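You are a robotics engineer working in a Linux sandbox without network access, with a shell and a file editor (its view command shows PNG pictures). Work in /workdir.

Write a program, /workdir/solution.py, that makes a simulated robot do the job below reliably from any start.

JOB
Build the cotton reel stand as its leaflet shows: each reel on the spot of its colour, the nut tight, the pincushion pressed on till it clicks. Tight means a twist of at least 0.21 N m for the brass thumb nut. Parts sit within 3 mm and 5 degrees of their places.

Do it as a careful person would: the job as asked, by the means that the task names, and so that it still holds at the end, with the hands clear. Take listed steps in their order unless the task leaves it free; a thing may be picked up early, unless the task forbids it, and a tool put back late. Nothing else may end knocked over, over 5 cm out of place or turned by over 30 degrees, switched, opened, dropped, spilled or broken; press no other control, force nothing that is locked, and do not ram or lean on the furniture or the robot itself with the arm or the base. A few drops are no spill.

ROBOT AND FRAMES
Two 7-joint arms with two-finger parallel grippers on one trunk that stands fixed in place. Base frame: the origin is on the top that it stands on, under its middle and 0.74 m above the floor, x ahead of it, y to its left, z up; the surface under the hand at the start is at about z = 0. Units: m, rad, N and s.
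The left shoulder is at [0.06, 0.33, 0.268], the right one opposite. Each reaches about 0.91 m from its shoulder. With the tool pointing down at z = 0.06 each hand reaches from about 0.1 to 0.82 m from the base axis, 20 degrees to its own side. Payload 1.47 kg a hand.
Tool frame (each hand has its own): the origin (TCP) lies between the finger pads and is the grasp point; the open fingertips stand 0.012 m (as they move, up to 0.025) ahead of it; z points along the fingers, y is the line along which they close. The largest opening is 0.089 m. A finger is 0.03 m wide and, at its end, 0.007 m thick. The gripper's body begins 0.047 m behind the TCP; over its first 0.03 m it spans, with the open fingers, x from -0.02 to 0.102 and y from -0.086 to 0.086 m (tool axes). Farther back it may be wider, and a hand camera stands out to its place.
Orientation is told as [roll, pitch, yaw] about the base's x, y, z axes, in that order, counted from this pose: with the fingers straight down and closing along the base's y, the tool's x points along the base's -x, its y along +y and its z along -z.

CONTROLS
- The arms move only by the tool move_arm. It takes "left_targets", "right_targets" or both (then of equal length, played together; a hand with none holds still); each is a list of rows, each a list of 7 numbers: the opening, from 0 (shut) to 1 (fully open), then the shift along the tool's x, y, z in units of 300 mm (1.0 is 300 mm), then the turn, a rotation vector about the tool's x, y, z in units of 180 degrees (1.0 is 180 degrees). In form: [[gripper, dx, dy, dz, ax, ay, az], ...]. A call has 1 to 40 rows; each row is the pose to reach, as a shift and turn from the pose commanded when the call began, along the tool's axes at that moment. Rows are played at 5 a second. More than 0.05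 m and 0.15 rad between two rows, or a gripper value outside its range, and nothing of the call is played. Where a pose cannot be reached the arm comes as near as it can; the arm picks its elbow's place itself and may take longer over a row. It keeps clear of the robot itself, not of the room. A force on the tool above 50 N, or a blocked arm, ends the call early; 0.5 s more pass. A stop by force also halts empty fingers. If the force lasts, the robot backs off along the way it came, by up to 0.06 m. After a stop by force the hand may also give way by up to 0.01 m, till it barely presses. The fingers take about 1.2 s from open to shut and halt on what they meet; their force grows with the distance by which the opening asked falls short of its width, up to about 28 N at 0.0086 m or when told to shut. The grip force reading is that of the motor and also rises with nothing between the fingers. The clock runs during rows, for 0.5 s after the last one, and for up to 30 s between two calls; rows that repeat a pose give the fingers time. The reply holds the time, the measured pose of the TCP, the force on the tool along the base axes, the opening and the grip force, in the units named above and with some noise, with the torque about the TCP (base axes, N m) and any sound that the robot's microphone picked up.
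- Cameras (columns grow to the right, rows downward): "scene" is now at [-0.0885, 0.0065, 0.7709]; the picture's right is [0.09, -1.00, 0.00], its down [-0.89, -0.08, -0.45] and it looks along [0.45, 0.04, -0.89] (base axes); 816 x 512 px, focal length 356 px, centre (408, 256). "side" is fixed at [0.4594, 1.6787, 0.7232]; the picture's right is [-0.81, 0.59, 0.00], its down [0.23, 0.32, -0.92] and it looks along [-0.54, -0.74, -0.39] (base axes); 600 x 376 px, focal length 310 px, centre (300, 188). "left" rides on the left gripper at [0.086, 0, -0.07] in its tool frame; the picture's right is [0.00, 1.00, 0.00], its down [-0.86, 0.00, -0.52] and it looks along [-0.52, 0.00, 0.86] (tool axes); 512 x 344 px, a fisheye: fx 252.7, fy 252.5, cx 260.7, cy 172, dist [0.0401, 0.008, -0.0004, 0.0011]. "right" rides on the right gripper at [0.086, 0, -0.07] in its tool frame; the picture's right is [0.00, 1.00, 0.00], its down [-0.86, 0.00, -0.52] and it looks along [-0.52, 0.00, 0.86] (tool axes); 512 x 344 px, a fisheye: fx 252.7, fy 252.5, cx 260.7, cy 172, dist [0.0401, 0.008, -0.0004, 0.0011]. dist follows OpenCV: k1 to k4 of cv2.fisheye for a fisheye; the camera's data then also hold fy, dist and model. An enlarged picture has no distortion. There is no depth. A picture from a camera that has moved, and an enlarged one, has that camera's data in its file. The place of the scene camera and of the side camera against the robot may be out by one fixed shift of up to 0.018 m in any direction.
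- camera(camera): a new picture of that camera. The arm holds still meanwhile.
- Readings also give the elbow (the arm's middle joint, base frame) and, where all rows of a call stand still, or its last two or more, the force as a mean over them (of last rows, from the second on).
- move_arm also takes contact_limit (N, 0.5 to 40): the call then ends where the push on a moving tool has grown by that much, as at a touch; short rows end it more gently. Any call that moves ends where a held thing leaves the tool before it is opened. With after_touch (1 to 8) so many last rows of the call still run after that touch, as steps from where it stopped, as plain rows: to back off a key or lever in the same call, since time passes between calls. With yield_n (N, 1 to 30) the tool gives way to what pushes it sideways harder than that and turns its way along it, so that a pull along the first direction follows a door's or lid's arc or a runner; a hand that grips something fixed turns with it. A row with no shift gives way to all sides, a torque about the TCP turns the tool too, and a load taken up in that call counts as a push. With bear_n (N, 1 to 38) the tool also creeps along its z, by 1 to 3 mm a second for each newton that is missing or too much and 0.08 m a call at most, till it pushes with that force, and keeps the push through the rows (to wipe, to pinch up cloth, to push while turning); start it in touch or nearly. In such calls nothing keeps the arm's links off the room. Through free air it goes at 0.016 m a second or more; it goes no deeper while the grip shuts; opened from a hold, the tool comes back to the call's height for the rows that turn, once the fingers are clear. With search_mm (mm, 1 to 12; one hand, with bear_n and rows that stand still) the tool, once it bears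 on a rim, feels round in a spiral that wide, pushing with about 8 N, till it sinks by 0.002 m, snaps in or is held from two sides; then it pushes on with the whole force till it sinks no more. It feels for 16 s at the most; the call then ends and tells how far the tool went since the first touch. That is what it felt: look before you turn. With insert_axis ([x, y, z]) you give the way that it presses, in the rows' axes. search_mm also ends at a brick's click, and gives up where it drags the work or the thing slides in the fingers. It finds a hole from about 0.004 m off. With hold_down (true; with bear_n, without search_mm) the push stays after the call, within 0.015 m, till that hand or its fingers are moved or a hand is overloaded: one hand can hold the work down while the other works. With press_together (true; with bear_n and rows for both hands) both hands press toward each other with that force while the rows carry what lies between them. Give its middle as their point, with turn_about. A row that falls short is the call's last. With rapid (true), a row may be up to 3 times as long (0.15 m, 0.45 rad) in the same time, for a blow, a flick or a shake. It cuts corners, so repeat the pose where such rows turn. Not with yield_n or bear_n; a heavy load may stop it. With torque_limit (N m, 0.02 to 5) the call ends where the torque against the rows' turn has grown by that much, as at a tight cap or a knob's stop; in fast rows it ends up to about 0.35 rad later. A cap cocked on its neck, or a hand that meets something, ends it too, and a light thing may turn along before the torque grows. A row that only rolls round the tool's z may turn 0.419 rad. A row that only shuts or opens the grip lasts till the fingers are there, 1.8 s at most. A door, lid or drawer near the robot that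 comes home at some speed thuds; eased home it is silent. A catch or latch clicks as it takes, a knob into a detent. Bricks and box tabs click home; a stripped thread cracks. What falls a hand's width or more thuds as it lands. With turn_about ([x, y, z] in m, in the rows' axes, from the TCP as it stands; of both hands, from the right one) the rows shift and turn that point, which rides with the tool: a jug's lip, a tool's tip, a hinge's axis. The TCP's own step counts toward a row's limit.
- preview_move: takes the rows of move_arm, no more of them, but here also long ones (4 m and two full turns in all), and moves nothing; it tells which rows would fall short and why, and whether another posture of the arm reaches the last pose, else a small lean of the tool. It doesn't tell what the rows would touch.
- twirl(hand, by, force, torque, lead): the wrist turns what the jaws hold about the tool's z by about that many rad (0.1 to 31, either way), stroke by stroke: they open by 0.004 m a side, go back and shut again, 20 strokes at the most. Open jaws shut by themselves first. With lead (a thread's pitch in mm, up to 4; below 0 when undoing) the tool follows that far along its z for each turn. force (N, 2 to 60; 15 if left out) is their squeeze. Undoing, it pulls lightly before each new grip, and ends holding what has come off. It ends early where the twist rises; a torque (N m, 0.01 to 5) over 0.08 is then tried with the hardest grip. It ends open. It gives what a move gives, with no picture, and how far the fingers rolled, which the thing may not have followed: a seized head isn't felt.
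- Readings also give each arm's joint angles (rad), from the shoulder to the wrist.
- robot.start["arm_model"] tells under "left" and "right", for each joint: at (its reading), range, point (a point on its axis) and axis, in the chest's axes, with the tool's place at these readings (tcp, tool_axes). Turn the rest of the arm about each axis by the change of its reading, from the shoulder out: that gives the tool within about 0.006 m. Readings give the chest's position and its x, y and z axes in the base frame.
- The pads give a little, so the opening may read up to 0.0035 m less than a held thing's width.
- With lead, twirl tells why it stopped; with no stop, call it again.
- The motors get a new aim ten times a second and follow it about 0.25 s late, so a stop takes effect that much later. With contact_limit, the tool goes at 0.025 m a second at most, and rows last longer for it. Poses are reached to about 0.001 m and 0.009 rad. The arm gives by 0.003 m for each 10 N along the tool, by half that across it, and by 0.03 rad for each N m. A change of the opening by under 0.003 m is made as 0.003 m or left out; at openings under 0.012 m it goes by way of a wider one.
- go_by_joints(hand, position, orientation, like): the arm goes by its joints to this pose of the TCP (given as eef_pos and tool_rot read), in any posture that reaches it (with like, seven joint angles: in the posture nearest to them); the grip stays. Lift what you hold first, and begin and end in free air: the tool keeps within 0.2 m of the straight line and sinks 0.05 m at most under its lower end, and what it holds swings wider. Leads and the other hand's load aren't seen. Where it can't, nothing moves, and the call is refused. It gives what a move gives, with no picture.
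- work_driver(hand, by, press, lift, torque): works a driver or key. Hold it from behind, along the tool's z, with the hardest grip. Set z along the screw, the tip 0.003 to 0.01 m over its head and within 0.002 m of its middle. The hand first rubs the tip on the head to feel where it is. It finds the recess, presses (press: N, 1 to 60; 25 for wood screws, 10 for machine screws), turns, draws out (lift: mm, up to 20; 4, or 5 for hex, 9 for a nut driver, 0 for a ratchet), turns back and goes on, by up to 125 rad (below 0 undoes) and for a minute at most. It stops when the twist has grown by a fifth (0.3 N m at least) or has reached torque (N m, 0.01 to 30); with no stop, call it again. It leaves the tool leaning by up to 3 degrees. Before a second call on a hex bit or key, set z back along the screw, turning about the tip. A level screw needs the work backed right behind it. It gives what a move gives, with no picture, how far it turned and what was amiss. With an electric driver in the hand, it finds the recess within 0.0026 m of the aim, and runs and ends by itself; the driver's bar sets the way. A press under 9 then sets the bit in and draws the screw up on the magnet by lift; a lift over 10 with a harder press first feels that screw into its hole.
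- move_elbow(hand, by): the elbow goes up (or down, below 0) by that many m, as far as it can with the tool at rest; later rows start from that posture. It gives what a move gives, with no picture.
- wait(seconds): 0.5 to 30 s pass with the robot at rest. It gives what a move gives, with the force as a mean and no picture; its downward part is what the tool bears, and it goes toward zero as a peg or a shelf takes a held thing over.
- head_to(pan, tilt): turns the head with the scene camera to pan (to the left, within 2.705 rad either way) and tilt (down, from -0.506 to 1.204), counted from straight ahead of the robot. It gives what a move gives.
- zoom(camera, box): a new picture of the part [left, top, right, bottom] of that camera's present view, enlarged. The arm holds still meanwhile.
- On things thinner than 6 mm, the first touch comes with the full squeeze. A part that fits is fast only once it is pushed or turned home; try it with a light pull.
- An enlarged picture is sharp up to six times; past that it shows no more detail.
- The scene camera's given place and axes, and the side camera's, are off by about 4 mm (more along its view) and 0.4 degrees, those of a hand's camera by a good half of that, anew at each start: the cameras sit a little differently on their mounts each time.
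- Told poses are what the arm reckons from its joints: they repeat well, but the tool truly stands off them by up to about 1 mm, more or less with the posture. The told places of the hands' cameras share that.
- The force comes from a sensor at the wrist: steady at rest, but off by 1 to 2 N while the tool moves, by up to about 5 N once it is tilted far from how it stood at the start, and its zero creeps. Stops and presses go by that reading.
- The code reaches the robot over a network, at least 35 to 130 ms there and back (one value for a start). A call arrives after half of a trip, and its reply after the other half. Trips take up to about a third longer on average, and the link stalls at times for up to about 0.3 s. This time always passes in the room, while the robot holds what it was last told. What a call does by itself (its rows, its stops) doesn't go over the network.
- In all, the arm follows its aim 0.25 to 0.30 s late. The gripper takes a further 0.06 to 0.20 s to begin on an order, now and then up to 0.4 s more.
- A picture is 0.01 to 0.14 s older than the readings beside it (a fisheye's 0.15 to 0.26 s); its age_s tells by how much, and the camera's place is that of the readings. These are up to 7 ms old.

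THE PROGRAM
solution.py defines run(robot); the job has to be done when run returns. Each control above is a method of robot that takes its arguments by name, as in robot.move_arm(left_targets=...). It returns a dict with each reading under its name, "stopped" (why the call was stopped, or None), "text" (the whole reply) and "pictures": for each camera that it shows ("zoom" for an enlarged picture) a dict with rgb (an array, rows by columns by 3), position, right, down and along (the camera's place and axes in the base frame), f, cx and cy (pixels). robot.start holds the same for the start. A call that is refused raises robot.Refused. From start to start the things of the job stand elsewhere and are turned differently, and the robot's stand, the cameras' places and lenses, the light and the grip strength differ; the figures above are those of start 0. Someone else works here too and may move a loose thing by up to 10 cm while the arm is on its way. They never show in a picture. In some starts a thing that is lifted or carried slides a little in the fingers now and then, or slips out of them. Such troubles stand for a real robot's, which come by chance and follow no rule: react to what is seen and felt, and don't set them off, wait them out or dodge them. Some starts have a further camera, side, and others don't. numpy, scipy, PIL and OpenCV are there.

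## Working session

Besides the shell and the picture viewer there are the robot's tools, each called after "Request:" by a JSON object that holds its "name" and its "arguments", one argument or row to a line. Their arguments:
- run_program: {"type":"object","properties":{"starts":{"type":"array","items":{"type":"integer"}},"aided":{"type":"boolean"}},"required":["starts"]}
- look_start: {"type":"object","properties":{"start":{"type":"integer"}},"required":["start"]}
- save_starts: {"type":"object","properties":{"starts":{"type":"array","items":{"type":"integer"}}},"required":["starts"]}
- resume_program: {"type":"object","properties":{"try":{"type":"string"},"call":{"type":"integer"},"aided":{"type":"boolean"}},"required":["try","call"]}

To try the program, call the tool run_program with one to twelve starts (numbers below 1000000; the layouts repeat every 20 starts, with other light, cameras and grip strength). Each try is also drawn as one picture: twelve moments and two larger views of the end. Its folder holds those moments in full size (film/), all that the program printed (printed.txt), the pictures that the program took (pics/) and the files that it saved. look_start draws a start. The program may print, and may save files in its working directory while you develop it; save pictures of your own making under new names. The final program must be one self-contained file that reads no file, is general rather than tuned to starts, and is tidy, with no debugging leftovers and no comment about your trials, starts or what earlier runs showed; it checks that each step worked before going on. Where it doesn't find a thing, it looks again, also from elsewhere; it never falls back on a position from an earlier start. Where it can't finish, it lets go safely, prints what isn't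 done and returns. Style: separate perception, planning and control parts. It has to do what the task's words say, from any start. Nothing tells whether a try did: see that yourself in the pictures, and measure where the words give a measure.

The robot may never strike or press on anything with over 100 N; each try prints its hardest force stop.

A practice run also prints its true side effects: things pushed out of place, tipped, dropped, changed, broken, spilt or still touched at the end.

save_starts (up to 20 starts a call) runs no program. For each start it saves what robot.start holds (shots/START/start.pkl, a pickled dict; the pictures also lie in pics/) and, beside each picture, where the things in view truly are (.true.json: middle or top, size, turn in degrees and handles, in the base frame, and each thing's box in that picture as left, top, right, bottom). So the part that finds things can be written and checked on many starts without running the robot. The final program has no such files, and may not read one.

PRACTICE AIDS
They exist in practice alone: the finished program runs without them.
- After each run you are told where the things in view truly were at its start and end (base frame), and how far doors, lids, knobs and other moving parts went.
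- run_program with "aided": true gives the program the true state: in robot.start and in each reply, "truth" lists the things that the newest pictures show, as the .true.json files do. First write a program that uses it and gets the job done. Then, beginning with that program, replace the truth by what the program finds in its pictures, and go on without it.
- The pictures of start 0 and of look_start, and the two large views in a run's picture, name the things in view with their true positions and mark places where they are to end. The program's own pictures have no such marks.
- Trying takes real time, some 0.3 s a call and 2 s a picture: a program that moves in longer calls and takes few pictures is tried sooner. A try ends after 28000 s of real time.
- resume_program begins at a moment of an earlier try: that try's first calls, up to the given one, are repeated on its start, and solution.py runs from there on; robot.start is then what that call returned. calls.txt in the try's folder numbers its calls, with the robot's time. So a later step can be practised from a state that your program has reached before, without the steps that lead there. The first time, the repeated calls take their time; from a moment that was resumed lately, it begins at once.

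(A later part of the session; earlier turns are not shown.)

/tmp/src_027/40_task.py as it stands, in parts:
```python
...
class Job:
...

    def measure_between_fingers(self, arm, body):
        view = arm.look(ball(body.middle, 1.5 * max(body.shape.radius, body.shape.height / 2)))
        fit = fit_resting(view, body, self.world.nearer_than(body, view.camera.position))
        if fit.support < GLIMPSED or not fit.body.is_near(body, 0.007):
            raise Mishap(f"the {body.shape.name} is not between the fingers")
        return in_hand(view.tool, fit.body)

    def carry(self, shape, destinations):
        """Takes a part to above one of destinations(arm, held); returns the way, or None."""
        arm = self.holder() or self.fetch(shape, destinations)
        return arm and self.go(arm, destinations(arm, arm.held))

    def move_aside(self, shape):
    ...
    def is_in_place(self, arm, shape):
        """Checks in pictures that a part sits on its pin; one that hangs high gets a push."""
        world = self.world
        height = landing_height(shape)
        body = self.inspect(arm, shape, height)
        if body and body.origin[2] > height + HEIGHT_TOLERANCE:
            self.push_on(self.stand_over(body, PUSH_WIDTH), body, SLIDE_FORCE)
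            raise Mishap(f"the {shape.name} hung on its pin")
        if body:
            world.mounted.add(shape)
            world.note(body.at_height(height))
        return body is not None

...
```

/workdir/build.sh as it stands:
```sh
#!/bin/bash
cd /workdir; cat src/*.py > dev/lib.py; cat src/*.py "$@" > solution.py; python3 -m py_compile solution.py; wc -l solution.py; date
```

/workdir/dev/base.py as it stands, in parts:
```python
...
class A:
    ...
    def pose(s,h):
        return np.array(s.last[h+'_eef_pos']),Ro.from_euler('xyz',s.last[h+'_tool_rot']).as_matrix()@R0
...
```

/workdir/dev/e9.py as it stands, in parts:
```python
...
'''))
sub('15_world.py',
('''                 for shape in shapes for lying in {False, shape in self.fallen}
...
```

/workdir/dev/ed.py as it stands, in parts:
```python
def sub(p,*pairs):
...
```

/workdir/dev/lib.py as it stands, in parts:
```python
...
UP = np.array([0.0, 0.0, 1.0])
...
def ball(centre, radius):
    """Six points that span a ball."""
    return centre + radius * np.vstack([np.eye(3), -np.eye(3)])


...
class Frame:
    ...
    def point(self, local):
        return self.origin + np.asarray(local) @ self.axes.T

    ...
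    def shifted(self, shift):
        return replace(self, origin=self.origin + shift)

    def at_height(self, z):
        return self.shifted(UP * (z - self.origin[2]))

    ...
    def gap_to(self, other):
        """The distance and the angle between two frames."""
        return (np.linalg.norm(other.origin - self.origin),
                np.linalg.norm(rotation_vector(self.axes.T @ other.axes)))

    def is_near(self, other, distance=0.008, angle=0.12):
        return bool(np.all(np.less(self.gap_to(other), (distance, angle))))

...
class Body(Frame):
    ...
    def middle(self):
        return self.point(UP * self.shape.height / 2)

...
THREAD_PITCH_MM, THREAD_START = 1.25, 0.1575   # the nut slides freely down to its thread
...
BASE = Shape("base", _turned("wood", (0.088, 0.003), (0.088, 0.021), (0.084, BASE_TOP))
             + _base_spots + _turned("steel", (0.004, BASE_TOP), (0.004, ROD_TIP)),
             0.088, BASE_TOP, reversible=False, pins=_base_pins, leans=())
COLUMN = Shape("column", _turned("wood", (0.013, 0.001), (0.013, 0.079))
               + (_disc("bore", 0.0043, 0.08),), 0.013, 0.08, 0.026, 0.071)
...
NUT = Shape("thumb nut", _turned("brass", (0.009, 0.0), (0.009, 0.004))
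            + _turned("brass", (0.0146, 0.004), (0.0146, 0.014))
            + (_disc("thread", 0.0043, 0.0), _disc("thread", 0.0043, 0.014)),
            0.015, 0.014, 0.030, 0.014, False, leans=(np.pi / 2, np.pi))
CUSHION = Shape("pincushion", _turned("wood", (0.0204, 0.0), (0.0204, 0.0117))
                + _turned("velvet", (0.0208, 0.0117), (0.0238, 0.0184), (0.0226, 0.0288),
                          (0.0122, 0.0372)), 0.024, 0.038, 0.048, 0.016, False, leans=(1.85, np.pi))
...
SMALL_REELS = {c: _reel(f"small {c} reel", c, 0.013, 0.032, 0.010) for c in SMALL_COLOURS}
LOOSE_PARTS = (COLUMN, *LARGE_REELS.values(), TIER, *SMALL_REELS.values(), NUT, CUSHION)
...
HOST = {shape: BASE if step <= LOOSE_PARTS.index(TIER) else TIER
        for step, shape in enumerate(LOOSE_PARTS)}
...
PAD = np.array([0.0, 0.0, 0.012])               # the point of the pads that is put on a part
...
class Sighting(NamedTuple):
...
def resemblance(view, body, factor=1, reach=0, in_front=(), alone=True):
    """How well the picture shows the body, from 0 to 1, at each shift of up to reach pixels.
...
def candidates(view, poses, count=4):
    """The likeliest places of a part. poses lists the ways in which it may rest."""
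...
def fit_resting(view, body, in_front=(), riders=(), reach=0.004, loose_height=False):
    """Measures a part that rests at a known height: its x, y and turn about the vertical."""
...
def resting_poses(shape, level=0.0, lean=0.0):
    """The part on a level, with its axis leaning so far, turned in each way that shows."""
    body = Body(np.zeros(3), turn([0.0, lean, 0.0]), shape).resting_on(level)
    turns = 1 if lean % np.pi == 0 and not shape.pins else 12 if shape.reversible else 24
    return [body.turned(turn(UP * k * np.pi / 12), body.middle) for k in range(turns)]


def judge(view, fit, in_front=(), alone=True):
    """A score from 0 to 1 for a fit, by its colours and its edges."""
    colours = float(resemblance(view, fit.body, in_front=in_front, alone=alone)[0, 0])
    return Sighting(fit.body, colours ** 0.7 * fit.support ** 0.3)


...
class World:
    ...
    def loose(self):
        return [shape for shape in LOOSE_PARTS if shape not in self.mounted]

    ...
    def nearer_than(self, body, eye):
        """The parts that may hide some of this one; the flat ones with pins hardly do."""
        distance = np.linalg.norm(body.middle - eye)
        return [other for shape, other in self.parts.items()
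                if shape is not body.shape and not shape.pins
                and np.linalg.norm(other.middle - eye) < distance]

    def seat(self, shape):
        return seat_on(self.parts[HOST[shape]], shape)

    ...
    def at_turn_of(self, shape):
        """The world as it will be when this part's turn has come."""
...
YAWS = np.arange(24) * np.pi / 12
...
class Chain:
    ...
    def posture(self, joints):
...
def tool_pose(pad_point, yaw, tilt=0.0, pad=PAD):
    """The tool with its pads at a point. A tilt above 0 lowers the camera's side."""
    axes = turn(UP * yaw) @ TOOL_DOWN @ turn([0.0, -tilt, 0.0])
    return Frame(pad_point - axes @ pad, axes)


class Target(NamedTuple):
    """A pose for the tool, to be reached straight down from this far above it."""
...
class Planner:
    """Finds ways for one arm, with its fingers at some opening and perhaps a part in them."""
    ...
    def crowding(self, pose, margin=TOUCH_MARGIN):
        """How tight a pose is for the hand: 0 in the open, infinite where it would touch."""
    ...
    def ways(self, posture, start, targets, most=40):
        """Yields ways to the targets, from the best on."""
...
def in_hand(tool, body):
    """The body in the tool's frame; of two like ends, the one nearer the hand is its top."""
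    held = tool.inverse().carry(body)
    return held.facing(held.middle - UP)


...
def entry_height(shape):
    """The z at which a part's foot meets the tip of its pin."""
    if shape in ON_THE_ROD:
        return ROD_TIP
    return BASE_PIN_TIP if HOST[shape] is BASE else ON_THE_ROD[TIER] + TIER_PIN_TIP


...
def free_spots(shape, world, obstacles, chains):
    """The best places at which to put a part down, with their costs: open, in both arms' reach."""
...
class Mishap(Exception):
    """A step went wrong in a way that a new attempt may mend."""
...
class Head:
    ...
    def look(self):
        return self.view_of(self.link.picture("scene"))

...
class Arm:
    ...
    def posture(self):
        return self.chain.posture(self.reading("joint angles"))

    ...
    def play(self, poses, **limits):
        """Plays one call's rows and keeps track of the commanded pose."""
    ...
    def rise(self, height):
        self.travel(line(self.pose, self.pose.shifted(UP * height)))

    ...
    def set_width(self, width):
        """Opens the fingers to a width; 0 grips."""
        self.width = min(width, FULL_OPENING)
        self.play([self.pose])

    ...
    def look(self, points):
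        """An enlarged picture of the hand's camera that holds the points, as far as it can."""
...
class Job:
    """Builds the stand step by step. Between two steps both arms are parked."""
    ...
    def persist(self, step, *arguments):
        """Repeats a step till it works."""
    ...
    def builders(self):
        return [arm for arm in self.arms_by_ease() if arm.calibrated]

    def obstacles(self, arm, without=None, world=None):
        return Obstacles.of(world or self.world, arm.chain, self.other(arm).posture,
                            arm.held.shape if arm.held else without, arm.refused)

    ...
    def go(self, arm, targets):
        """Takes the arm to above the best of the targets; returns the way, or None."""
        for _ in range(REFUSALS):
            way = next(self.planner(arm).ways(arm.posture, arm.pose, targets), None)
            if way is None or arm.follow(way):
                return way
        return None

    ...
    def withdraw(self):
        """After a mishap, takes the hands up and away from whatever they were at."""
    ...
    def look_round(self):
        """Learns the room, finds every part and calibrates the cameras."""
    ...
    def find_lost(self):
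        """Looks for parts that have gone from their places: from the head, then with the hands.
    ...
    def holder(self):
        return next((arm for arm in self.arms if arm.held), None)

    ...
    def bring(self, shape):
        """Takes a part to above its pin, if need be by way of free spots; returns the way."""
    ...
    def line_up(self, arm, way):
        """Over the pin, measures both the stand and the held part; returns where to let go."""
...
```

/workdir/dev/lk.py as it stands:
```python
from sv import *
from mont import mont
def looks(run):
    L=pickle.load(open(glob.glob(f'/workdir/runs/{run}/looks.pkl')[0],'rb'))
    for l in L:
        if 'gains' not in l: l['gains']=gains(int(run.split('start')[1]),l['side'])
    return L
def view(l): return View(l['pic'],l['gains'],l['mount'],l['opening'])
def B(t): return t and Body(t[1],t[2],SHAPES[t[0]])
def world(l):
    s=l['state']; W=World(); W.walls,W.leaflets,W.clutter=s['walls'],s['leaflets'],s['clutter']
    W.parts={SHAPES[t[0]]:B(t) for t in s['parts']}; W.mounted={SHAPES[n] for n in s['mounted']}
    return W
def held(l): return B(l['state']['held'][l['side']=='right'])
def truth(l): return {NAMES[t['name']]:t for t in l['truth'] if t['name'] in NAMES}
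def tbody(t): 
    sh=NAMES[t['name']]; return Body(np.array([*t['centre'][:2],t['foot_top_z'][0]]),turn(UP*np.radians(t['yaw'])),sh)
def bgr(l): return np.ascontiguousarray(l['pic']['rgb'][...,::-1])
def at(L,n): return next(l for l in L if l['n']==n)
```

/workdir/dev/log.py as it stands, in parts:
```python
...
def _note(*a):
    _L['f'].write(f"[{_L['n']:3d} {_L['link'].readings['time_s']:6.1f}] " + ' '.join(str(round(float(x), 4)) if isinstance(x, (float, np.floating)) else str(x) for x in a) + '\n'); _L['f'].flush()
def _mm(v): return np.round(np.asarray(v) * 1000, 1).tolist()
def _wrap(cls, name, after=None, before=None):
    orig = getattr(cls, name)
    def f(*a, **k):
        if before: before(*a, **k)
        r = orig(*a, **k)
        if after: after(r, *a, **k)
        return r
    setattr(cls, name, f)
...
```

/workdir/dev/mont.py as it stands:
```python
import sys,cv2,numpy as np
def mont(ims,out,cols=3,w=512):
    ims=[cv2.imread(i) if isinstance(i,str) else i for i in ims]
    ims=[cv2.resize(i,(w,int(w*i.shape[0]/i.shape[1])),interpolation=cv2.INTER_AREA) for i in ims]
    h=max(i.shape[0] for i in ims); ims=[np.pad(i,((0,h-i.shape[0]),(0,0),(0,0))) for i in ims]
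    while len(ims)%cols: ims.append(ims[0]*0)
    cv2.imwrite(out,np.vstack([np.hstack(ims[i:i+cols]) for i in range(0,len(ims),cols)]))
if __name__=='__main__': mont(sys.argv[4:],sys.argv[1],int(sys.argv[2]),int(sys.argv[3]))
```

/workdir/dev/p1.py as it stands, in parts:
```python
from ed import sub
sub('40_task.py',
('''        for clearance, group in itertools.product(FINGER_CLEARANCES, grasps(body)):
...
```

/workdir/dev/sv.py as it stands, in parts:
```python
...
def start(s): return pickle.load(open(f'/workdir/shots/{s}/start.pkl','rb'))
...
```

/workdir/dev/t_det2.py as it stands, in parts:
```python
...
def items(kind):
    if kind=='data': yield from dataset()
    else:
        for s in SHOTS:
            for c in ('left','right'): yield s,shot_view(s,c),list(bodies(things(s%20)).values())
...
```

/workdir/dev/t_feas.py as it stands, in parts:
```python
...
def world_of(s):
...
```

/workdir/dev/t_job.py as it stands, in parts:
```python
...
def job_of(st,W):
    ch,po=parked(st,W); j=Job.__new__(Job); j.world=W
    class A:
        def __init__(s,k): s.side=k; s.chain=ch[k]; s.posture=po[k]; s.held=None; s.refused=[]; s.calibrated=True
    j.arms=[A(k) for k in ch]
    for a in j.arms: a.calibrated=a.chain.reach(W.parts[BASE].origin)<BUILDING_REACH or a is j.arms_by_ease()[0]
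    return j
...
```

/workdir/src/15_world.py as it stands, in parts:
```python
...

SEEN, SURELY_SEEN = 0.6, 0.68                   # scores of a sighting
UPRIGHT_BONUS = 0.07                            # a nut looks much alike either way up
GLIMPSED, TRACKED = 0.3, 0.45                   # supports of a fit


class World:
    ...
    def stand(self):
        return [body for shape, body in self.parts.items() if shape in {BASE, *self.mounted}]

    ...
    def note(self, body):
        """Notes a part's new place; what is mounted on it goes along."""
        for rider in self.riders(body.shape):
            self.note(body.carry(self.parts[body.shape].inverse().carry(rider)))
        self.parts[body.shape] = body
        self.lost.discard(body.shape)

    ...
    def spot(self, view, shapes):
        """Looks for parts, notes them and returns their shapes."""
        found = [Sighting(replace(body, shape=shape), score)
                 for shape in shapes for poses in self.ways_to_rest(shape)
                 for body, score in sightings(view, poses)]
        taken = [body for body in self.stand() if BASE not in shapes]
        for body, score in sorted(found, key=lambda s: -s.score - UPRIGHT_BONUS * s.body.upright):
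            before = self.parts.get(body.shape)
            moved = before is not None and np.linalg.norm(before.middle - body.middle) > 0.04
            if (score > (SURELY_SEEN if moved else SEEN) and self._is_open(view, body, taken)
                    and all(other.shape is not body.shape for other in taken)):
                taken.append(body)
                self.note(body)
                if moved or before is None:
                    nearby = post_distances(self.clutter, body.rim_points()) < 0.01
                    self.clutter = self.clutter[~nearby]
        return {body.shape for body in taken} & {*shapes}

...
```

```bash
cd /workdir/dev && cat > t_q.py <<'EOF'
from lk import *
import t_job as tj
from t_job import job_of, world_of
for s in range(20):
    st,W=world_of(s); j=job_of(st,W)
    F=W.at_turn_of(CUSHION); out=[]
    for nutz in (None,THREAD_START):
        G=copy.copy(F); G.parts=dict(F.parts)
        if nutz: G.parts[NUT]=G.parts[NUT].at_height(nutz)
        else: del G.parts[NUT]
        for c,sh in SMALL_REELS.items():
            b=G.parts[sh]; g=b.origin[2]+b.shape.grip_height; h=max(b.origin[2]+b.shape.height,entry_height(b.shape))+.035
            out.append(''.join(a.side[0] for a in j.builders() if next(tj.Planner(a.chain,j.obstacles(a,None,G),b.shape.grip_width+.008).ways(a.posture,a.posture.tool,[tj.Target(tj.tool_pose(b.at_height(g).origin,y),0,h-g) for y in YAWS]),None)) or '-')
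    print(s,out,flush=True)
EOF
python3 t_q.py; grep -h "squared\|track upper\|confirm upper" ../runs/027_*/trace.txt | head -80
```

```text
0 ['lr', 'lr', 'lr', 'lr', 'lr', 'lr']
1 ['r', 'r', 'r', 'r', 'r', 'r']
2 ['lr', 'lr', 'lr', 'lr', 'lr', 'lr']
3 ['lr', 'lr', 'lr', 'lr', 'lr', 'lr']
4 ['rl', 'rl', 'rl', 'rl', 'rl', 'rl']
5 ['lr', 'lr', 'lr', 'lr', 'lr', 'lr']
6 ['lr', 'lr', 'lr', 'lr', 'lr', 'lr']
7 ['lr', 'lr', 'lr', 'lr', 'lr', 'lr']
8 ['rl', 'rl', 'rl', 'rl', 'rl', 'rl']
9 ['lr', 'lr', 'lr', 'lr', 'lr', 'lr']
10 ['r', 'r', 'r', 'r', 'r', 'r']
11 ['rl', 'rl', 'rl', 'rl', 'rl', 'rl']
12 ['lr', 'lr', 'lr', 'lr', 'lr', 'lr']
13 ['rl', 'rl', 'rl', 'rl', 'rl', 'rl']
14 ['rl', 'rl', 'rl', 'rl', 'rl', 'rl']
15 ['lr', 'lr', 'lr', 'lr', 'lr', 'lr']
16 ['rl', 'rl', 'rl', 'rl', 'rl', 'rl']
17 ['lr', 'lr', 'lr', 'lr', 'lr', 'lr']
18 ['lr', 'lr', 'lr', 'lr', 'lr', 'lr']
19 ['lr', 'lr', 'lr', 'lr', 'lr', 'lr']
[410  634.1]     confirm upper ti sup 0.78 n 248 d [0.0, 0.3, -0.8] rot [0.0, 0.0, -0.2]
[431  664.6]     track upper ti sup 0.84 n 208 d [0.5, -0.5, 0.0] rot [0.0, 0.0, -0.0]
[452  691.3]     track upper ti sup 0.99 n 93 d [-0.5, -0.0, 0.0] rot [0.0, 0.0, 1.3]
[472  717.7]     track upper ti sup 0.93 n 117 d [0.3, 0.2, 0.0] rot [0.0, 0.0, -1.2]
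[493  744.1]     track upper ti sup 0.8 n 810 d [0.0, -0.1, 0.0] rot [0.0, 0.0, 0.1]
[508  764.6]     track upper ti sup 0.85 n 897 d [-0.2, 0.2, 0.0] rot [0.0, 0.0, -0.2]
[532  956.2]     track upper ti sup 0.82 n 950 d [-0.2, 0.2, 0.0] rot [0.0, 0.0, -0.2]
[546  973.4]     track upper ti sup 0.85 n 778 d [-0.0, -0.1, 0.0] rot [0.0, 0.0, -0.0]
[317  442.0]     confirm upper ti sup 0.77 n 246 d [0.3, 0.6, -0.5] rot [0.0, 0.0, -0.2]
[339  475.4]     track upper ti sup 0.97 n 79 d [-0.6, 0.5, 0.0] rot [0.0, 0.0, 0.2]
[366  515.4]     track upper ti sup 0.99 n 82 d [-0.3, -0.2, 0.0] rot [0.0, 0.0, -0.3]
[399  560.9]     track upper ti sup 0.82 n 703 d [1.1, 0.1, 0.0] rot [0.0, 0.0, -0.2]
[429  600.6]     track upper ti sup 0.77 n 532 d [-0.2, 0.3, 0.0] rot [0.0, 0.0, -1.1]
[446  624.9]     track upper ti sup 0.71 n 895 d [0.3, -0.9, 0.0] rot [0.0, 0.0, 0.1]
[480  837.3]     track upper ti sup 0.78 n 694 d [0.2, 0.3, 0.0] rot [0.0, 0.0, -0.4]
[497  862.6]     track upper ti sup 0.83 n 688 d [0.2, -0.4, 0.0] rot [0.0, 0.0, 0.1]
[311  453.8]     confirm upper ti sup 0.81 n 176 d [0.4, 0.4, -1.4] rot [0.0, 0.0, 0.9]
[339  487.9]     track upper ti sup 0.75 n 243 d [-0.7, -0.3, 0.0] rot [0.0, 0.0, 0.1]
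[360  521.1]     track upper ti sup 0.84 n 492 d [0.6, -0.6, 0.0] rot [0.0, 0.0, -0.3]
[387  554.3]     track upper ti sup 0.98 n 76 d [-0.6, 0.7, 0.0] rot [0.0, 0.0, -0.2]
[440  627.1]     track upper ti sup 0.78 n 802 d [0.3, -0.4, 0.0] rot [0.0, 0.0, 0.6]
[458  649.8]     track upper ti sup 0.85 n 888 d [0.4, -0.5, 0.0] rot [0.0, 0.0, 0.2]
[467  826.7]     track upper ti sup 0.83 n 903 d [0.2, -0.1, 0.0] rot [0.0, 0.0, -0.1]
[473  832.1]     track upper ti sup 0.76 n 758 d [-0.1, 0.1, 0.0] rot [0.0, 0.0, -0.0]
[499  864.7]     track upper ti sup 0.76 n 777 d [-0.5, 0.1, 0.0] rot [0.0, 0.0, -0.0]
[517  887.4]     track upper ti sup 0.86 n 695 d [0.8, -0.2, 0.0] rot [0.0, 0.0, 0.2]
[275  406.2]     confirm upper ti sup 0.81 n 245 d [-0.5, -0.2, -0.3] rot [0.0, 0.0, -0.2]
[294  430.8]     track upper ti sup 0.99 n 92 d [-0.1, -0.2, 0.0] rot [0.0, 0.0, -0.1]
[321  465.4]     track upper ti sup 0.87 n 481 d [0.7, 0.1, 0.0] rot [0.0, 0.0, -0.3]
[348  500.5]     track upper ti sup 0.99 n 107 d [-0.7, -0.2, 0.0] rot [0.0, 0.0, 0.0]
[375  538.6]     track upper ti sup 0.9 n 975 d [0.7, 0.2, 0.0] rot [0.0, 0.0, -0.1]
[392  561.0]     track upper ti sup 0.9 n 999 d [-0.3, -0.5, 0.0] rot [0.0, 0.0, 0.0]
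[420  766.8]     track upper ti sup 0.76 n 846 d [-0.6, 0.7, 0.0] rot [0.0, 0.0, 0.1]
[435  785.9]     track upper ti sup 0.88 n 763 d [0.3, -0.2, 0.0] rot [0.0, 0.0, -0.0]
[303  489.3]     confirm upper ti sup 0.87 n 244 d [-0.1, -0.5, -0.7] rot [0.0, 0.0, 0.1]
[322  519.6]     track upper ti sup 0.75 n 245 d [-0.3, 0.3, 0.0] rot [0.0, 0.0, -0.0]
[349  555.5]     track upper ti sup 0.89 n 490 d [0.4, -0.1, 0.0] rot [0.0, 0.0, 0.1]
[376  591.3]     track upper ti sup 0.88 n 736 d [-0.2, 0.3, 0.0] rot [0.0, 0.0, 0.0]
[403  628.2]     track upper ti sup 0.88 n 811 d [0.6, -0.1, 0.0] rot [0.0, 0.0, -0.1]
[426  664.0]     track upper ti sup 0.92 n 879 d [-0.1, -0.0, 0.0] rot [0.0, 0.0, 0.0]
[453  875.9]     track upper ti sup 0.9 n 677 d [-0.8, 0.3, 0.0] rot [0.0, 0.0, 0.2]
[471  899.1]     track upper ti sup 0.9 n 685 d [0.9, -0.3, 0.0] rot [0.0, 0.0, -0.3]
```

```bash
cd /workdir/dev && cat > t_q.py <<'EOF'
from lk import *
import t_job as tj
from t_job import job_of, world_of
L=looks('028_start17'); l=at(L,845); W=world(l)
st,_=world_of(17); j=job_of(st,W)
for sh,b in W.parts.items(): print(sh.name,np.round(b.origin,4),np.round(b.axes[:,2],3),sh in W.mounted)
for c,sh in SMALL_REELS.items():
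    b=W.parts[sh]; g=b.origin[2]+b.shape.grip_height; h=max(b.origin[2]+b.shape.height,entry_height(b.shape))+.035
    for a in j.builders():
        P=tj.Planner(a.chain,j.obstacles(a,None,W),b.shape.grip_width+.008)
        for name,o in (('seat',W.seat(sh)),('noted',b)):
            T=[tj.Target(tj.tool_pose(o.at_height(g).origin,y),0,h-g) for y in YAWS]
            print(c,a.side,name,sum(P.crowding(t.pose)<np.inf for t in T),bool(next(P.ways(a.posture,a.posture.tool,T),None)), np.round((b.origin-W.seat(sh).origin)*1000,1))
EOF
python3 t_q.py
```

```text
base [0.409 0.052 0.   ] [0. 0. 1.] False
column [0.409 0.052 0.026] [0. 0. 1.] True
upper tier [0.4075 0.0499 0.106 ] [0. 0. 1.] True
pincushion [ 0.3394 -0.1128  0.    ] [0. 0. 1.] False
thumb nut [ 0.3738 -0.2898  0.    ] [0. 0. 1.] False
small black reel [0.3935 0.0193 0.114 ] [0. 0. 1.] True
small white reel [0.389  0.0841 0.114 ] [0. 0. 1.] True
yellow reel [0.3557 0.0146 0.026 ] [0. 0. 1.] True
red reel [0.4033 0.1158 0.026 ] [0. 0. 1.] True
small pink reel [0.4461 0.0537 0.114 ] [0. 0. 1.] True
orange reel [0.3506 0.08   0.026 ] [0. 0. 1.] True
green reel [0.3842 0.0712 0.026 ] [0. 0. 1.] False
blue reel [0.466  0.0237 0.026 ] [0. 0. 1.] True
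purple reel [0.4615 0.0882 0.026 ] [0. 0. 1.] True
white left seat 0 False [3.  3.8 0. ]
white left noted 10 True [3.  3.8 0. ]
white right seat 0 False [3.  3.8 0. ]
white right noted 10 True [3.  3.8 0. ]
black left seat 6 True [1.6 3.2 0. ]
black left noted 8 True [1.6 3.2 0. ]
black right seat 6 True [1.6 3.2 0. ]
black right noted 8 True [1.6 3.2 0. ]
pink left seat 10 True [1.6 0.4 0. ]
pink left noted 12 True [1.6 0.4 0. ]
pink right seat 10 True [1.6 0.4 0. ]
pink right noted 12 True [1.6 0.4 0. ]
```

```bash
cd /workdir/dev && cat > t_q.py <<'EOF'
from lk import *
import glob, os
L=looks('028_start11')
for n in (123,155,184):
    l=at(L,n); v=view(l); W=world(l); b=W.parts[COLUMN]
    c=candidates(v,resting_poses(COLUMN,0.0,np.pi/2),count=8)
    print(n,[np.round(x.middle[:2]*1000).tolist() for x in c], 'direct',judge(v,fit_resting(v,b,reach=0.01)).score)
print('--- colours at the expected place between the fingers')
for run in sorted(os.path.basename(os.path.dirname(p)) for p in glob.glob('/workdir/runs/02[25678]*/looks.pkl')):
    L=looks(run); low=[]
    for l in L:
        if l['tag']!='measure_between_fingers': continue
        W=world(l); v=view(l); c=[W.parts[s] for s in W.loose() if s in W.parts]
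        b=min(c,key=lambda b:np.linalg.norm(b.point(UP*b.shape.grip_height)-v.tool.point(PAD)))
        fr=W.nearer_than(b,v.camera.position)
        f=fit_resting(v,b,fr); r=float(resemblance(v,b,in_front=fr)[0,0])
        if f.support<0.45 or not f.body.is_near(b,0.005) or r<0.6: print(run,l['n'],b.shape.name,'sup',round(f.support,2),'off',round(f.body.gap_to(b)[0]*1000,1),'col',round(r,2))
EOF
python3 t_q.py
```

```text
123 [[442.0, -59.0], [446.0, -71.0], [583.0, -309.0], [455.0, -77.0], [496.0, 119.0], [567.0, 58.0], [506.0, 87.0], [536.0, 116.0]] direct 0.9385183718205685
155 [[447.0, -73.0], [445.0, -70.0], [585.0, -317.0], [460.0, -89.0], [538.0, 85.0], [566.0, 58.0], [496.0, 119.0], [507.0, 87.0]] direct 0.9260237383428278
184 [[443.0, -59.0], [447.0, -74.0], [537.0, 85.0], [588.0, -320.0], [461.0, -88.0], [497.0, 118.0], [567.0, 58.0], [506.0, 87.0]] direct 0.9288011604276324
--- colours at the expected place between the fingers
022_start29 325 yellow reel sup 0.01 off 7.1 col 0.1
022_start32 191 red reel sup 0.37 off 2.4 col 0.84
022_start32 211 red reel sup 0.4 off 2.3 col 0.83
022_start32 231 red reel sup 0.43 off 3.4 col 0.84
022_start32 377 yellow reel sup 0.45 off 6.2 col 0.59
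022_start32 601 upper tier sup 0.02 off 2.4 col 0.12
022_start32 893 thumb nut sup 0.35 off 7.7 col 0.61
022_start32 903 thumb nut sup 0.43 off 1.6 col 0.58
022_start32 915 thumb nut sup 0.55 off 0.6 col 0.57
025_start60 106 red reel sup 0.0 off 0.0 col 0.09
025_start60 404 small black reel sup 0.88 off 2.1 col 0.41
025_start60 433 small pink reel sup 0.98 off 0.4 col 0.22
025_start62 323 small black reel sup 0.96 off 0.6 col 0.55
025_start63 182 orange reel sup 0.03 off 4.2 col 0.14
026_start68 141 red reel sup 0.74 off 0.5 col 0.59
026_start69 183 green reel sup 0.0 off 0.0 col 0.09
028_start17 168 red reel sup 0.82 off 0.2 col 0.58
028_start17 170 red reel sup 0.83 off 0.3 col 0.54
028_start17 228 orange reel sup 0.39 off 5.3 col 0.83
028_start17 346 green reel sup 0.01 off 9.0 col 0.11
028_start17 373 green reel sup 0.86 off 0.7 col 0.57
028_start17 885 thumb nut sup 0.31 off 8.3 col 0.79
028_start17 899 thumb nut sup 0.32 off 7.5 col 0.8
028_start4 171 red reel sup 0.86 off 1.3 col 0.44
```

```bash
cd /workdir/dev && cat t_s.py; ls -d ../runs/02*; python3 - <<'EOF'
from ed import sub
sub('15_world.py',
('''SEEN, SURELY_SEEN = 0.6, 0.68                   # scores of a sighting
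UPRIGHT_BONUS = 0.07                            # a nut looks much alike either way up
GLIMPSED, TRACKED = 0.3, 0.45                   # supports of a fit
''','''GLIMPSED, SEEN, SURELY_SEEN = 0.5, 0.6, 0.68    # scores of a sighting
UNMOVED_BONUS = 0.04                            # from above, a nut looks alike either way up
TRACKED = 0.45                                  # the support of a fit
'''),
('''        taken = [body for body in self.stand() if BASE not in shapes]
        for body, score in sorted(found, key=lambda s: -s.score - UPRIGHT_BONUS * s.body.upright):
''','''        for shape in self.fallen.intersection(shapes, self.parts, LOOSE_PARTS):
            body, score = judge(view, fit_resting(view, self.parts[shape]))
            found.append(Sighting(body, score + UNMOVED_BONUS))
        taken = [body for body in self.stand() if BASE not in shapes]
        for body, score in sorted(found, key=lambda sighting: -sighting.score):
'''))
sub('40_task.py',
(('''    def measure_between_fingers(''','''    def carry('''),
'''    def measure_between_fingers(self, arm, body):
        """The part in the tool's frame. Where its edges show badly, its colours have to do."""
        view = arm.look(ball(body.middle, 1.5 * max(body.shape.radius, body.shape.height / 2)))
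        in_front = self.world.nearer_than(body, view.camera.position)
        fit = fit_resting(view, body, in_front)
        if fit.support > TRACKED and fit.body.is_near(body, 0.007):
            return in_hand(view.tool, fit.body)
        if resemblance(view, body, in_front=in_front).item() > GLIMPSED:
            return in_hand(view.tool, body)
        raise Mishap(f"the {body.shape.name} is not between the fingers")

'''),
('''            world.note(body.at_height(height))
''','''            world.note(replace(body, origin=world.seat(shape).at_height(height).origin))
'''))
EOF
cd .. && ./build.sh dev/log.py
```

```text
from lk import *
import sys,time
for run in sys.argv[1:]:
    lost=[]
    for l in looks(run):
        if l['tag']=='survey': lost=l['lost']
        elif l['tag']!='sweep': continue
        if not lost: continue
        v=view(l); W=world(l); T=truth(l); t0=time.time()
        for name in lost:
            sh=SHAPES[name]; W.fallen={sh}
            if sh is BASE: continue
            F=[(s,b) for poses in W.ways_to_rest(sh) for b,s in sightings(v,poses) if s>0.45 and W._is_open(v,b,W.stand())]
            F.sort(key=lambda x:-x[0]); t=T.get(sh)
            if l['tag']=='sweep' and not F: continue
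            err=lambda b: t and round(1000*np.linalg.norm(b.middle-t['centre']))
            print(run,l['n'],l['tag'],name,'true',t and (round(t['centre'][2]*1000),t['tilt']),[(round(s,2),round(b.bottom*1000),round(np.degrees(np.arccos(b.axes[2,2]))),err(b)) for s,b in F[:4]],round(time.time()-t0),flush=True)
../runs/020_start0
../runs/020_start10
../runs/020_start11
../runs/020_start3
../runs/020_start8
../runs/021_start13
../runs/021_start2
../runs/021_start4
../runs/021_start7
../runs/022_start25
../runs/022_start29
../runs/022_start32
../runs/023_start25
../runs/024_start40
../runs/024_start41
../runs/024_start42
../runs/024_start43
../runs/024_start44
../runs/025_start60
../runs/025_start61
../runs/025_start62
../runs/025_start63
../runs/025_start64
../runs/026_start65
../runs/026_start66
../runs/026_start67
../runs/026_start68
../runs/026_start69
../runs/027_start70
../runs/027_start71
../runs/027_start72
../runs/027_start73
../runs/027_start86
../runs/028_start11
../runs/028_start17
../runs/028_start4
2417 solution.py
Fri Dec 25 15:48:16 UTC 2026
```

```bash
cd /workdir/dev && nproc && (for r in 028_start4 028_start11 028_start17 022_start25 022_start29 022_start32; do timeout 560 python3 t_s.py $r > /tmp/ts_$r.txt 2>&1 & done; wait; cat /tmp/ts_02[28]_*.txt | cut -c1-190)
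```

```text
2
022_start25 141 survey red reel true (15, 90) [(0.83, 0, 90, 1)] 55
022_start25 180 survey red reel true (15, 90) [(0.83, 0, 90, 1)] 55
022_start25 245 survey orange reel true (23, 180) [(0.93, 0, 0, 1), (0.46, 0, 90, 8)] 76
022_start25 304 survey yellow reel true (15, 90) [(0.77, 0, 90, 2)] 35
022_start25 413 survey green reel true (49, 0) [(0.78, 26, 0, 1), (0.5, 26, 90, 8)] 17
022_start25 419 sweep green reel true (49, 0) [(0.79, 26, 0, 2), (0.56, 26, 90, 94), (0.53, 26, 90, 99), (0.52, 26, 90, 24)] 7
022_start25 428 sweep green reel true (49, 0) [(0.68, 26, 0, 2), (0.49, 26, 90, 66), (0.49, 26, 90, 24)] 4
022_start25 434 sweep green reel true (49, 0) [(0.68, 26, 0, 2), (0.54, 26, 90, 108)] 6
022_start25 439 sweep green reel true (49, 0) [(0.73, 26, 0, 1), (0.57, 26, 90, 92)] 6
022_start25 470 survey blue reel true (15, 90) [(0.88, 0, 90, 1)] 20
022_start25 533 survey purple reel true (23, 0) [(0.88, 0, 0, 1), (0.48, 0, 90, 9)] 23
022_start25 612 survey upper tier true (31, 10) [(0.75, 0, 0, 11)] 33
022_start25 636 survey upper tier true (31, 10) [(0.75, 0, 0, 11)] 34
022_start25 665 survey upper tier true (31, 10) [(0.76, 0, 0, 11)] 35
022_start29 102 survey column true (12, 90) [(0.91, 0, 90, 1), (0.9, 0, 90, 1), (0.52, 0, 0, 153), (0.52, 0, 0, 173)] 169
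022_start29 189 survey red reel true (15, 90) [(0.87, 0, 90, 2)] 48
022_start29 251 survey orange reel true (23, 0) [(0.83, 0, 0, 1), (0.83, 0, 0, 1), (0.49, 0, 90, 12)] 48
022_start29 286 survey orange reel true (15, 90) [(0.88, 0, 90, 2), (0.88, 0, 90, 2)] 54
022_start29 378 survey yellow reel true (49, 0) [(0.68, 26, 0, 1), (0.49, 26, 90, 10)] 22
022_start29 383 sweep yellow reel true (49, 0) [(0.71, 26, 0, 2), (0.51, 26, 90, 26), (0.5, 26, 90, 23)] 7
022_start29 386 sweep yellow reel true (49, 0) [(0.69, 26, 0, 2), (0.53, 26, 90, 25), (0.51, 26, 0, 29)] 7
022_start29 392 sweep yellow reel true (49, 0) [(0.7, 26, 0, 1), (0.69, 26, 0, 1), (0.57, 26, 90, 13), (0.52, 0, 90, 65)] 9
022_start29 428 survey green reel true (23, 0) [(0.83, 0, 0, 2)] 18
022_start29 487 survey blue reel true (23, 0) [(0.81, 0, 0, 2)] 19
022_start29 568 survey purple reel true (15, 90) [(0.86, 0, 90, 1), (0.56, 26, 90, 69), (0.52, 26, 90, 72)] 15
022_start29 642 survey upper tier true (22, 0) [(0.98, 0, 0, 1)] 41
022_start32 99 survey column true (13, 90) [(0.96, 0, 90, 2), (0.66, 26, 90, 375), (0.54, 0, 0, 267), (0.52, 0, 0, 497)] 197
022_start32 175 survey red reel true (15, 90) [(0.87, 0, 90, 3)] 52
022_start32 270 survey orange reel true (23, 0) [(0.84, 0, 0, 3), (0.84, 0, 0, 3), (0.49, 0, 90, 11)] 56
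022_start32 337 survey yellow reel true (15, 90) [(0.83, 0, 90, 2)] 27
022_start32 421 survey green reel true (23, 0) [(0.84, 0, 0, 2), (0.54, 26, 90, 366), (0.53, 26, 90, 364), (0.51, 0, 90, 9)] 17
022_start32 484 survey blue reel true (23, 0) [(0.8, 0, 0, 2), (0.53, 26, 90, 153), (0.45, 26, 0, 156)] 17
022_start32 561 survey purple reel true (15, 90) [(0.88, 0, 90, 3)] 18
028_start11 110 survey column true (12, 90) [(0.89, 0, 90, 2), (0.74, 26, 90, 260), (0.61, 0, 90, 20), (0.49, 0, 90, 476)] 214
028_start11 142 survey column true (12, 90) [(0.9, 0, 90, 2), (0.65, 26, 90, 258), (0.62, 0, 90, 20), (0.49, 0, 90, 404)] 219
028_start17 152 survey red reel true (23, 0) [(0.87, 0, 0, 2), (0.87, 0, 0, 2), (0.46, 0, 90, 9)] 45
028_start17 210 survey orange reel true (15, 90) [(0.86, 0, 90, 1)] 55
028_start17 301 survey yellow reel true (23, 0) [(0.86, 0, 0, 2), (0.85, 0, 0, 2), (0.49, 0, 90, 13)] 24
028_start17 406 survey green reel true (49, 0) [(0.53, 26, 90, 26), (0.5, 26, 90, 80), (0.5, 26, 0, 30), (0.49, 26, 90, 13)] 13
028_start17 412 sweep green reel true (49, 0) [(0.82, 26, 0, 2), (0.58, 26, 90, 11)] 8
028_start17 467 survey blue reel true (15, 90) [(0.87, 0, 90, 2), (0.53, 26, 90, 353)] 15
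028_start17 529 survey purple reel true (23, 0) [(0.82, 0, 0, 1), (0.63, 26, 90, 258), (0.57, 26, 90, 259), (0.51, 26, 90, 248)] 16
028_start17 584 survey upper tier true (22, 0) [(0.98, 0, 0, 1)] 51
028_start17 671 survey small white reel true (12, 90) [(0.9, 0, 90, 2)] 226
028_start4 83 survey column true (40, 0) [(0.98, 0, 0, 1), (0.66, 26, 90, 341), (0.56, 0, 0, 398), (0.54, 0, 90, 39)] 171
028_start4 153 survey red reel true (15, 90) [(0.89, 0, 90, 2), (0.59, 26, 90, 405)] 40
028_start4 224 survey orange reel true (23, 0) [(0.89, 0, 0, 1), (0.51, 0, 90, 17)] 49
028_start4 307 survey yellow reel true (23, 0) [(0.84, 0, 0, 1), (0.82, 0, 0, 1), (0.5, 26, 90, 150), (0.5, 0, 90, 11)] 26
028_start4 370 survey green reel true (15, 90) [(0.82, 0, 90, 1), (0.49, 26, 90, 289)] 15
028_start4 501 survey purple reel true (23, 0) [(0.84, 0, 0, 1), (0.5, 26, 90, 199), (0.49, 26, 90, 195)] 13
028_start4 570 survey upper tier true (22, 0) [(0.98, 0, 0, 1)] 59
028_start4 606 survey upper tier true (22, 0) [(0.97, 0, 0, 0)] 55
```

```bash
cd /workdir && cat > dev/drop2.py <<'EOF'


# ---- development only: drop the nut and the pincushion again and again
exec(open('/workdir/dev/drop_log.py').read()) if False else None
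HOST[NUT] = HOST[CUSHION] = BASE
def _after_spot(r, w, view, shapes):
    for s in w.fallen & r & {NUT, CUSHION}:
        b = w.parts[s]; key = s.name.split()[-1]
        t = next((t for t in _L['truth'] or [] if key in t['name']), None)
        _note('    seen', s.name, _mm(b.middle), 'lean', round(np.degrees(np.arccos(b.axes[2, 2]))), 'true', t and (_mm(t['centre']), t['tilt']))
_wrap(World, 'spot', _after_spot)
def _build(job):
    job.look_round()
    rng = np.random.default_rng(int(abs(job.link.robot.start['left_eef_pos'][0] * 1e4)) + 1)
    def step(shape):
        job.find_lost()
        way = job.bring(shape); arm = job.holder()
        job.line_up(arm, way)
        t = next((t for t in _L['truth'] or [] if shape.name.split()[-1] in t['name']), None)
        _note('== OVER PIN', shape.name, 'true', t and (_mm(t['centre']), t['tilt']), 'base', _mm(job.world.parts[BASE].origin))
        arm.rise(0.03)
        spot = free_spots(shape, job.world, job.obstacles(arm), [a.chain for a in job.arms])[0][0]
        lean = rng.uniform(0, 0.6)
        job.go(arm, [Target(tool_pose(spot + UP * rng.uniform(0.17, 0.24), y, lean)) for y in YAWS])
        poses = [arm.pose.shifted(UP * 0.004 * k) for k in range(5)]
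        arm.width = arm.opening + 0.008; arm.play(poses)
        _note('== DROP', shape.name); arm.set_width(0.0)
        job.withdraw()
    for k in range(9):
        shape = (NUT, NUT, CUSHION)[k % 3]
        try:
            job.persist(step, shape)
        except Unfinished as e:
            _note('== FAILED', shape.name, e); return
Job.build = _build
EOF
sed -i '/drop_log.py/d' dev/drop2.py && ./build.sh dev/log.py dev/drop2.py
```

```text
2451 solution.py
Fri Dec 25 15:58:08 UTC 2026
```

Request:
{"name": "run_program", "arguments": {
  "starts": [4,17,9],
  "aided": true
}}

```text
start 4: the program ran to its end; ended at 701 s after 258 calls; force stops 0; side effects: none; picture: runs/029_start4/film.png
truly, at the start (base frame, m): reel stand base middle [0.418, -0.125, 0.09], turned 1.0 degrees; red cotton reel middle [0.389, 0.181, 0.023], turned -31.0 degrees; orange cotton reel middle [0.186, 0.035, 0.023], turned 110.0 degrees; yellow cotton reel middle [0.479, 0.04, 0.023], turned 45.0 degrees; green cotton reel middle [0.131, 0.197, 0.023], turned -54.0 degrees; blue cotton reel middle [0.328, 0.015, 0.023], turned -23.0 degrees; purple cotton reel middle [0.262, -0.084, 0.023], turned 34.0 degrees; small white cotton reel middle [0.203, -0.451, 0.016], turned -127.0 degrees; small black cotton reel middle [0.291, -0.301, 0.016], turned -56.0 degrees; small pink cotton reel middle [0.356, -0.308, 0.016], turned -124.0 degrees; turned column middle [0.212, 0.168, 0.04], turned -25.0 degrees; upper tier middle [0.145, -0.087, 0.022], turned -124.0 degrees; brass thumb nut middle [0.228, -0.541, 0.007], turned 167.0 degrees; pincushion middle [0.466, -0.285, 0.019], turned 17.0 degrees; reel stand leaflet middle [0.633, -0.038, 0.133],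 turned -89.0 degrees; red peg middle [0.458, 0.38, 0.065], turned 90.0 degrees
truly, at the end (base frame, m): reel stand base middle [0.418, -0.125, 0.09], turned 1.0 degrees; red cotton reel middle [0.389, 0.181, 0.023], turned -31.0 degrees; orange cotton reel middle [0.186, 0.035, 0.023], turned 110.0 degrees; yellow cotton reel middle [0.479, 0.04, 0.023], turned 45.0 degrees; green cotton reel middle [0.131, 0.197, 0.023], turned -54.0 degrees; blue cotton reel middle [0.328, 0.015, 0.023], turned -23.0 degrees; purple cotton reel middle [0.262, -0.084, 0.023], turned 34.0 degrees; small white cotton reel middle [0.203, -0.451, 0.016], turned -127.0 degrees; small black cotton reel middle [0.291, -0.301, 0.016], turned -56.0 degrees; small pink cotton reel middle [0.356, -0.308, 0.016], turned -124.0 degrees; turned column middle [0.212, 0.168, 0.04], turned -25.0 degrees; upper tier middle [0.145, -0.087, 0.022], turned -124.0 degrees; brass thumb nut middle [0.27, 0.119, 0.007], turned -104.0 degrees; pincushion middle [0.466, -0.285, 0.019], turned 17.0 degrees; red peg middle [0.401, 0.44, 0.065], turned 90.0 degrees
Trying again: the right arm was stopped: stopped in row 15 (right hand): the held thing left the tool; the commanded pose is now the measured one.
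Trying again: the thumb nut rests another way up than it seemed.
Trying again: the thumb nut rests another way up than it seemed.
Trying again: the fingers did not close on the thumb nut.
Trying again: the fingers did not close on the thumb nut.
Trying again: the fingers did not close on the thumb nut.
Trying again: the fingers did not close on the thumb nut.
Trying again: the fingers did not close on the thumb nut.
Trying again: the fingers did not close on the thumb nut.
The stand is built.

start 17: the program ran to its end; ended at 1124 s after 468 calls; force stops 0; side effects: none; picture: runs/029_start17/film.png
truly, at the start (base frame, m): reel stand base middle [0.409, 0.051, 0.09], turned 94.0 degrees; red cotton reel middle [0.337, 0.214, 0.023], turned 128.0 degrees; orange cotton reel middle [0.597, 0.39, 0.023], turned -119.0 degrees; yellow cotton reel middle [0.325, 0.458, 0.023], turned -92.0 degrees; green cotton reel middle [0.417, 0.198, 0.023], turned 34.0 degrees; blue cotton reel middle [0.24, 0.159, 0.023], turned -6.0 degrees; purple cotton reel middle [0.46, 0.381, 0.023], turned -135.0 degrees; small white cotton reel middle [0.142, 0.072, 0.016], turned -17.0 degrees; small black cotton reel middle [0.241, -0.075, 0.016], turned 71.0 degrees; small pink cotton reel middle [0.256, 0.076, 0.016], turned 16.0 degrees; turned column middle [0.173, 0.133, 0.04], turned -162.0 degrees; upper tier middle [0.129, -0.155, 0.022], turned -126.0 degrees; brass thumb nut middle [0.372, -0.288, 0.007], turned -162.0 degrees; pincushion middle [0.339, -0.111, 0.019], turned -103.0 degrees; reel stand leaflet middle [0.627, 0.06, 0.133], turned -90.0 degrees; red peg middle [0.401, 0.58, 0.065], turned 90.0 degrees
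truly, at the end (base frame, m): reel stand base middle [0.409, 0.051, 0.09], turned 94.0 degrees; red cotton reel middle [0.337, 0.214, 0.023], turned 128.0 degrees; orange cotton reel middle [0.597, 0.39, 0.023], turned -119.0 degrees; yellow cotton reel middle [0.325, 0.458, 0.023], turned -92.0 degrees; green cotton reel middle [0.417, 0.198, 0.023], turned 34.0 degrees; blue cotton reel middle [0.24, 0.159, 0.023], turned -6.0 degrees; purple cotton reel middle [0.46, 0.381, 0.023], turned -135.0 degrees; small white cotton reel middle [0.142, 0.072, 0.016], turned -17.0 degrees; small black cotton reel middle [0.241, -0.075, 0.016], turned 71.0 degrees; small pink cotton reel middle [0.256, 0.076, 0.016], turned 16.0 degrees; turned column middle [0.173, 0.133, 0.04], turned -162.0 degrees; upper tier middle [0.129, -0.156, 0.022], turned -126.0 degrees; brass thumb nut middle [0.115, -0.132, 0.022], turned -56.0 degrees; pincushion middle [0.116, -0.086, 0.021], turned 29.0 degrees; red peg middle [0.401, 0.58, 0.065], turned 90.0 degrees
Trying again: the thumb nut can't be moved.
Trying again: the right arm was stopped: stopped in row 8 (right hand): the arm was blocked (forearm on something outside); the commanded pose is now the measured one.
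While withdrawing: the right arm was stopped: stopped in row 3 (right hand): the arm was blocked (forearm on something outside); the commanded pose is now the measured one.
Trying again: the thumb nut rests another way up than it seemed.
Trying again: the upper tier is not where it was.
Trying again: the upper tier is not where it was.
Trying again: the fingers met something beside the upper tier.
Trying again: the fingers met something beside the upper tier.
Trying again: the fingers met something beside the upper tier.
Trying again: the upper tier is not where it was.
Trying again: the fingers met something beside the upper tier.
The stand is built.

start 9: the program ran to its end; ended at 448 s after 232 calls; force stops 0; side effects: none; picture: runs/029_start9/film.png
truly, at the start (base frame, m): reel stand base middle [0.378, 0.06, 0.09], turned -90.0 degrees; red cotton reel middle [0.198, 0.093, 0.023], turned 114.0 degrees; orange cotton reel middle [0.358, 0.359, 0.023], turned -58.0 degrees; yellow cotton reel middle [0.201, 0.185, 0.023], turned -41.0 degrees; green cotton reel middle [0.456, 0.385, 0.023], turned 149.0 degrees; blue cotton reel middle [0.471, -0.096, 0.023], turned -12.0 degrees; purple cotton reel middle [0.246, 0.017, 0.023], turned -81.0 degrees; small white cotton reel middle [0.491, -0.215, 0.016], turned 133.0 degrees; small black cotton reel middle [0.168, -0.039, 0.016], turned 113.0 degrees; small pink cotton reel middle [0.254, -0.235, 0.016], turned 64.0 degrees; turned column middle [0.457, 0.253, 0.04], turned 127.0 degrees; upper tier middle [0.336, -0.116, 0.022], turned 91.0 degrees; brass thumb nut middle [0.231, -0.065, 0.007], turned -116.0 degrees; pincushion middle [0.522, -0.305, 0.019], turned -95.0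 degrees; reel stand leaflet middle [0.627, 0.06, 0.133], turned -90.0 degrees
truly, at the end (base frame, m): reel stand base middle [0.378, 0.06, 0.09], turned -90.0 degrees; red cotton reel middle [0.198, 0.093, 0.023], turned 114.0 degrees; orange cotton reel middle [0.358, 0.359, 0.023], turned -58.0 degrees; yellow cotton reel middle [0.201, 0.185, 0.023], turned -41.0 degrees; green cotton reel middle [0.456, 0.385, 0.023], turned 149.0 degrees; blue cotton reel middle [0.471, -0.096, 0.023], turned -12.0 degrees; purple cotton reel middle [0.246, 0.017, 0.023], turned -81.0 degrees; small white cotton reel middle [0.491, -0.215, 0.016], turned 133.0 degrees; small black cotton reel middle [0.168, -0.039, 0.016], turned 113.0 degrees; small pink cotton reel middle [0.254, -0.235, 0.016], turned 64.0 degrees; turned column middle [0.457, 0.253, 0.04], turned 127.0 degrees; upper tier middle [0.336, -0.116, 0.022], turned 91.0 degrees; brass thumb nut middle [0.04, -0.057, 0.014], turned 93.0 degrees; pincushion middle [0.522, -0.305, 0.019], turned -95.0 degrees; red peg middle [0.401, 0.58, 0.065], turned 90.0 degrees
Trying again: the thumb nut can't be moved.
Trying again: the thumb nut can't be moved.
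Trying again: the thumb nut can't be moved.
Trying again: the thumb nut can't be moved.
Trying again: the thumb nut can't be moved.
Trying again: the thumb nut can't be moved.
Trying again: the thumb nut can't be moved.
The stand is built.
```

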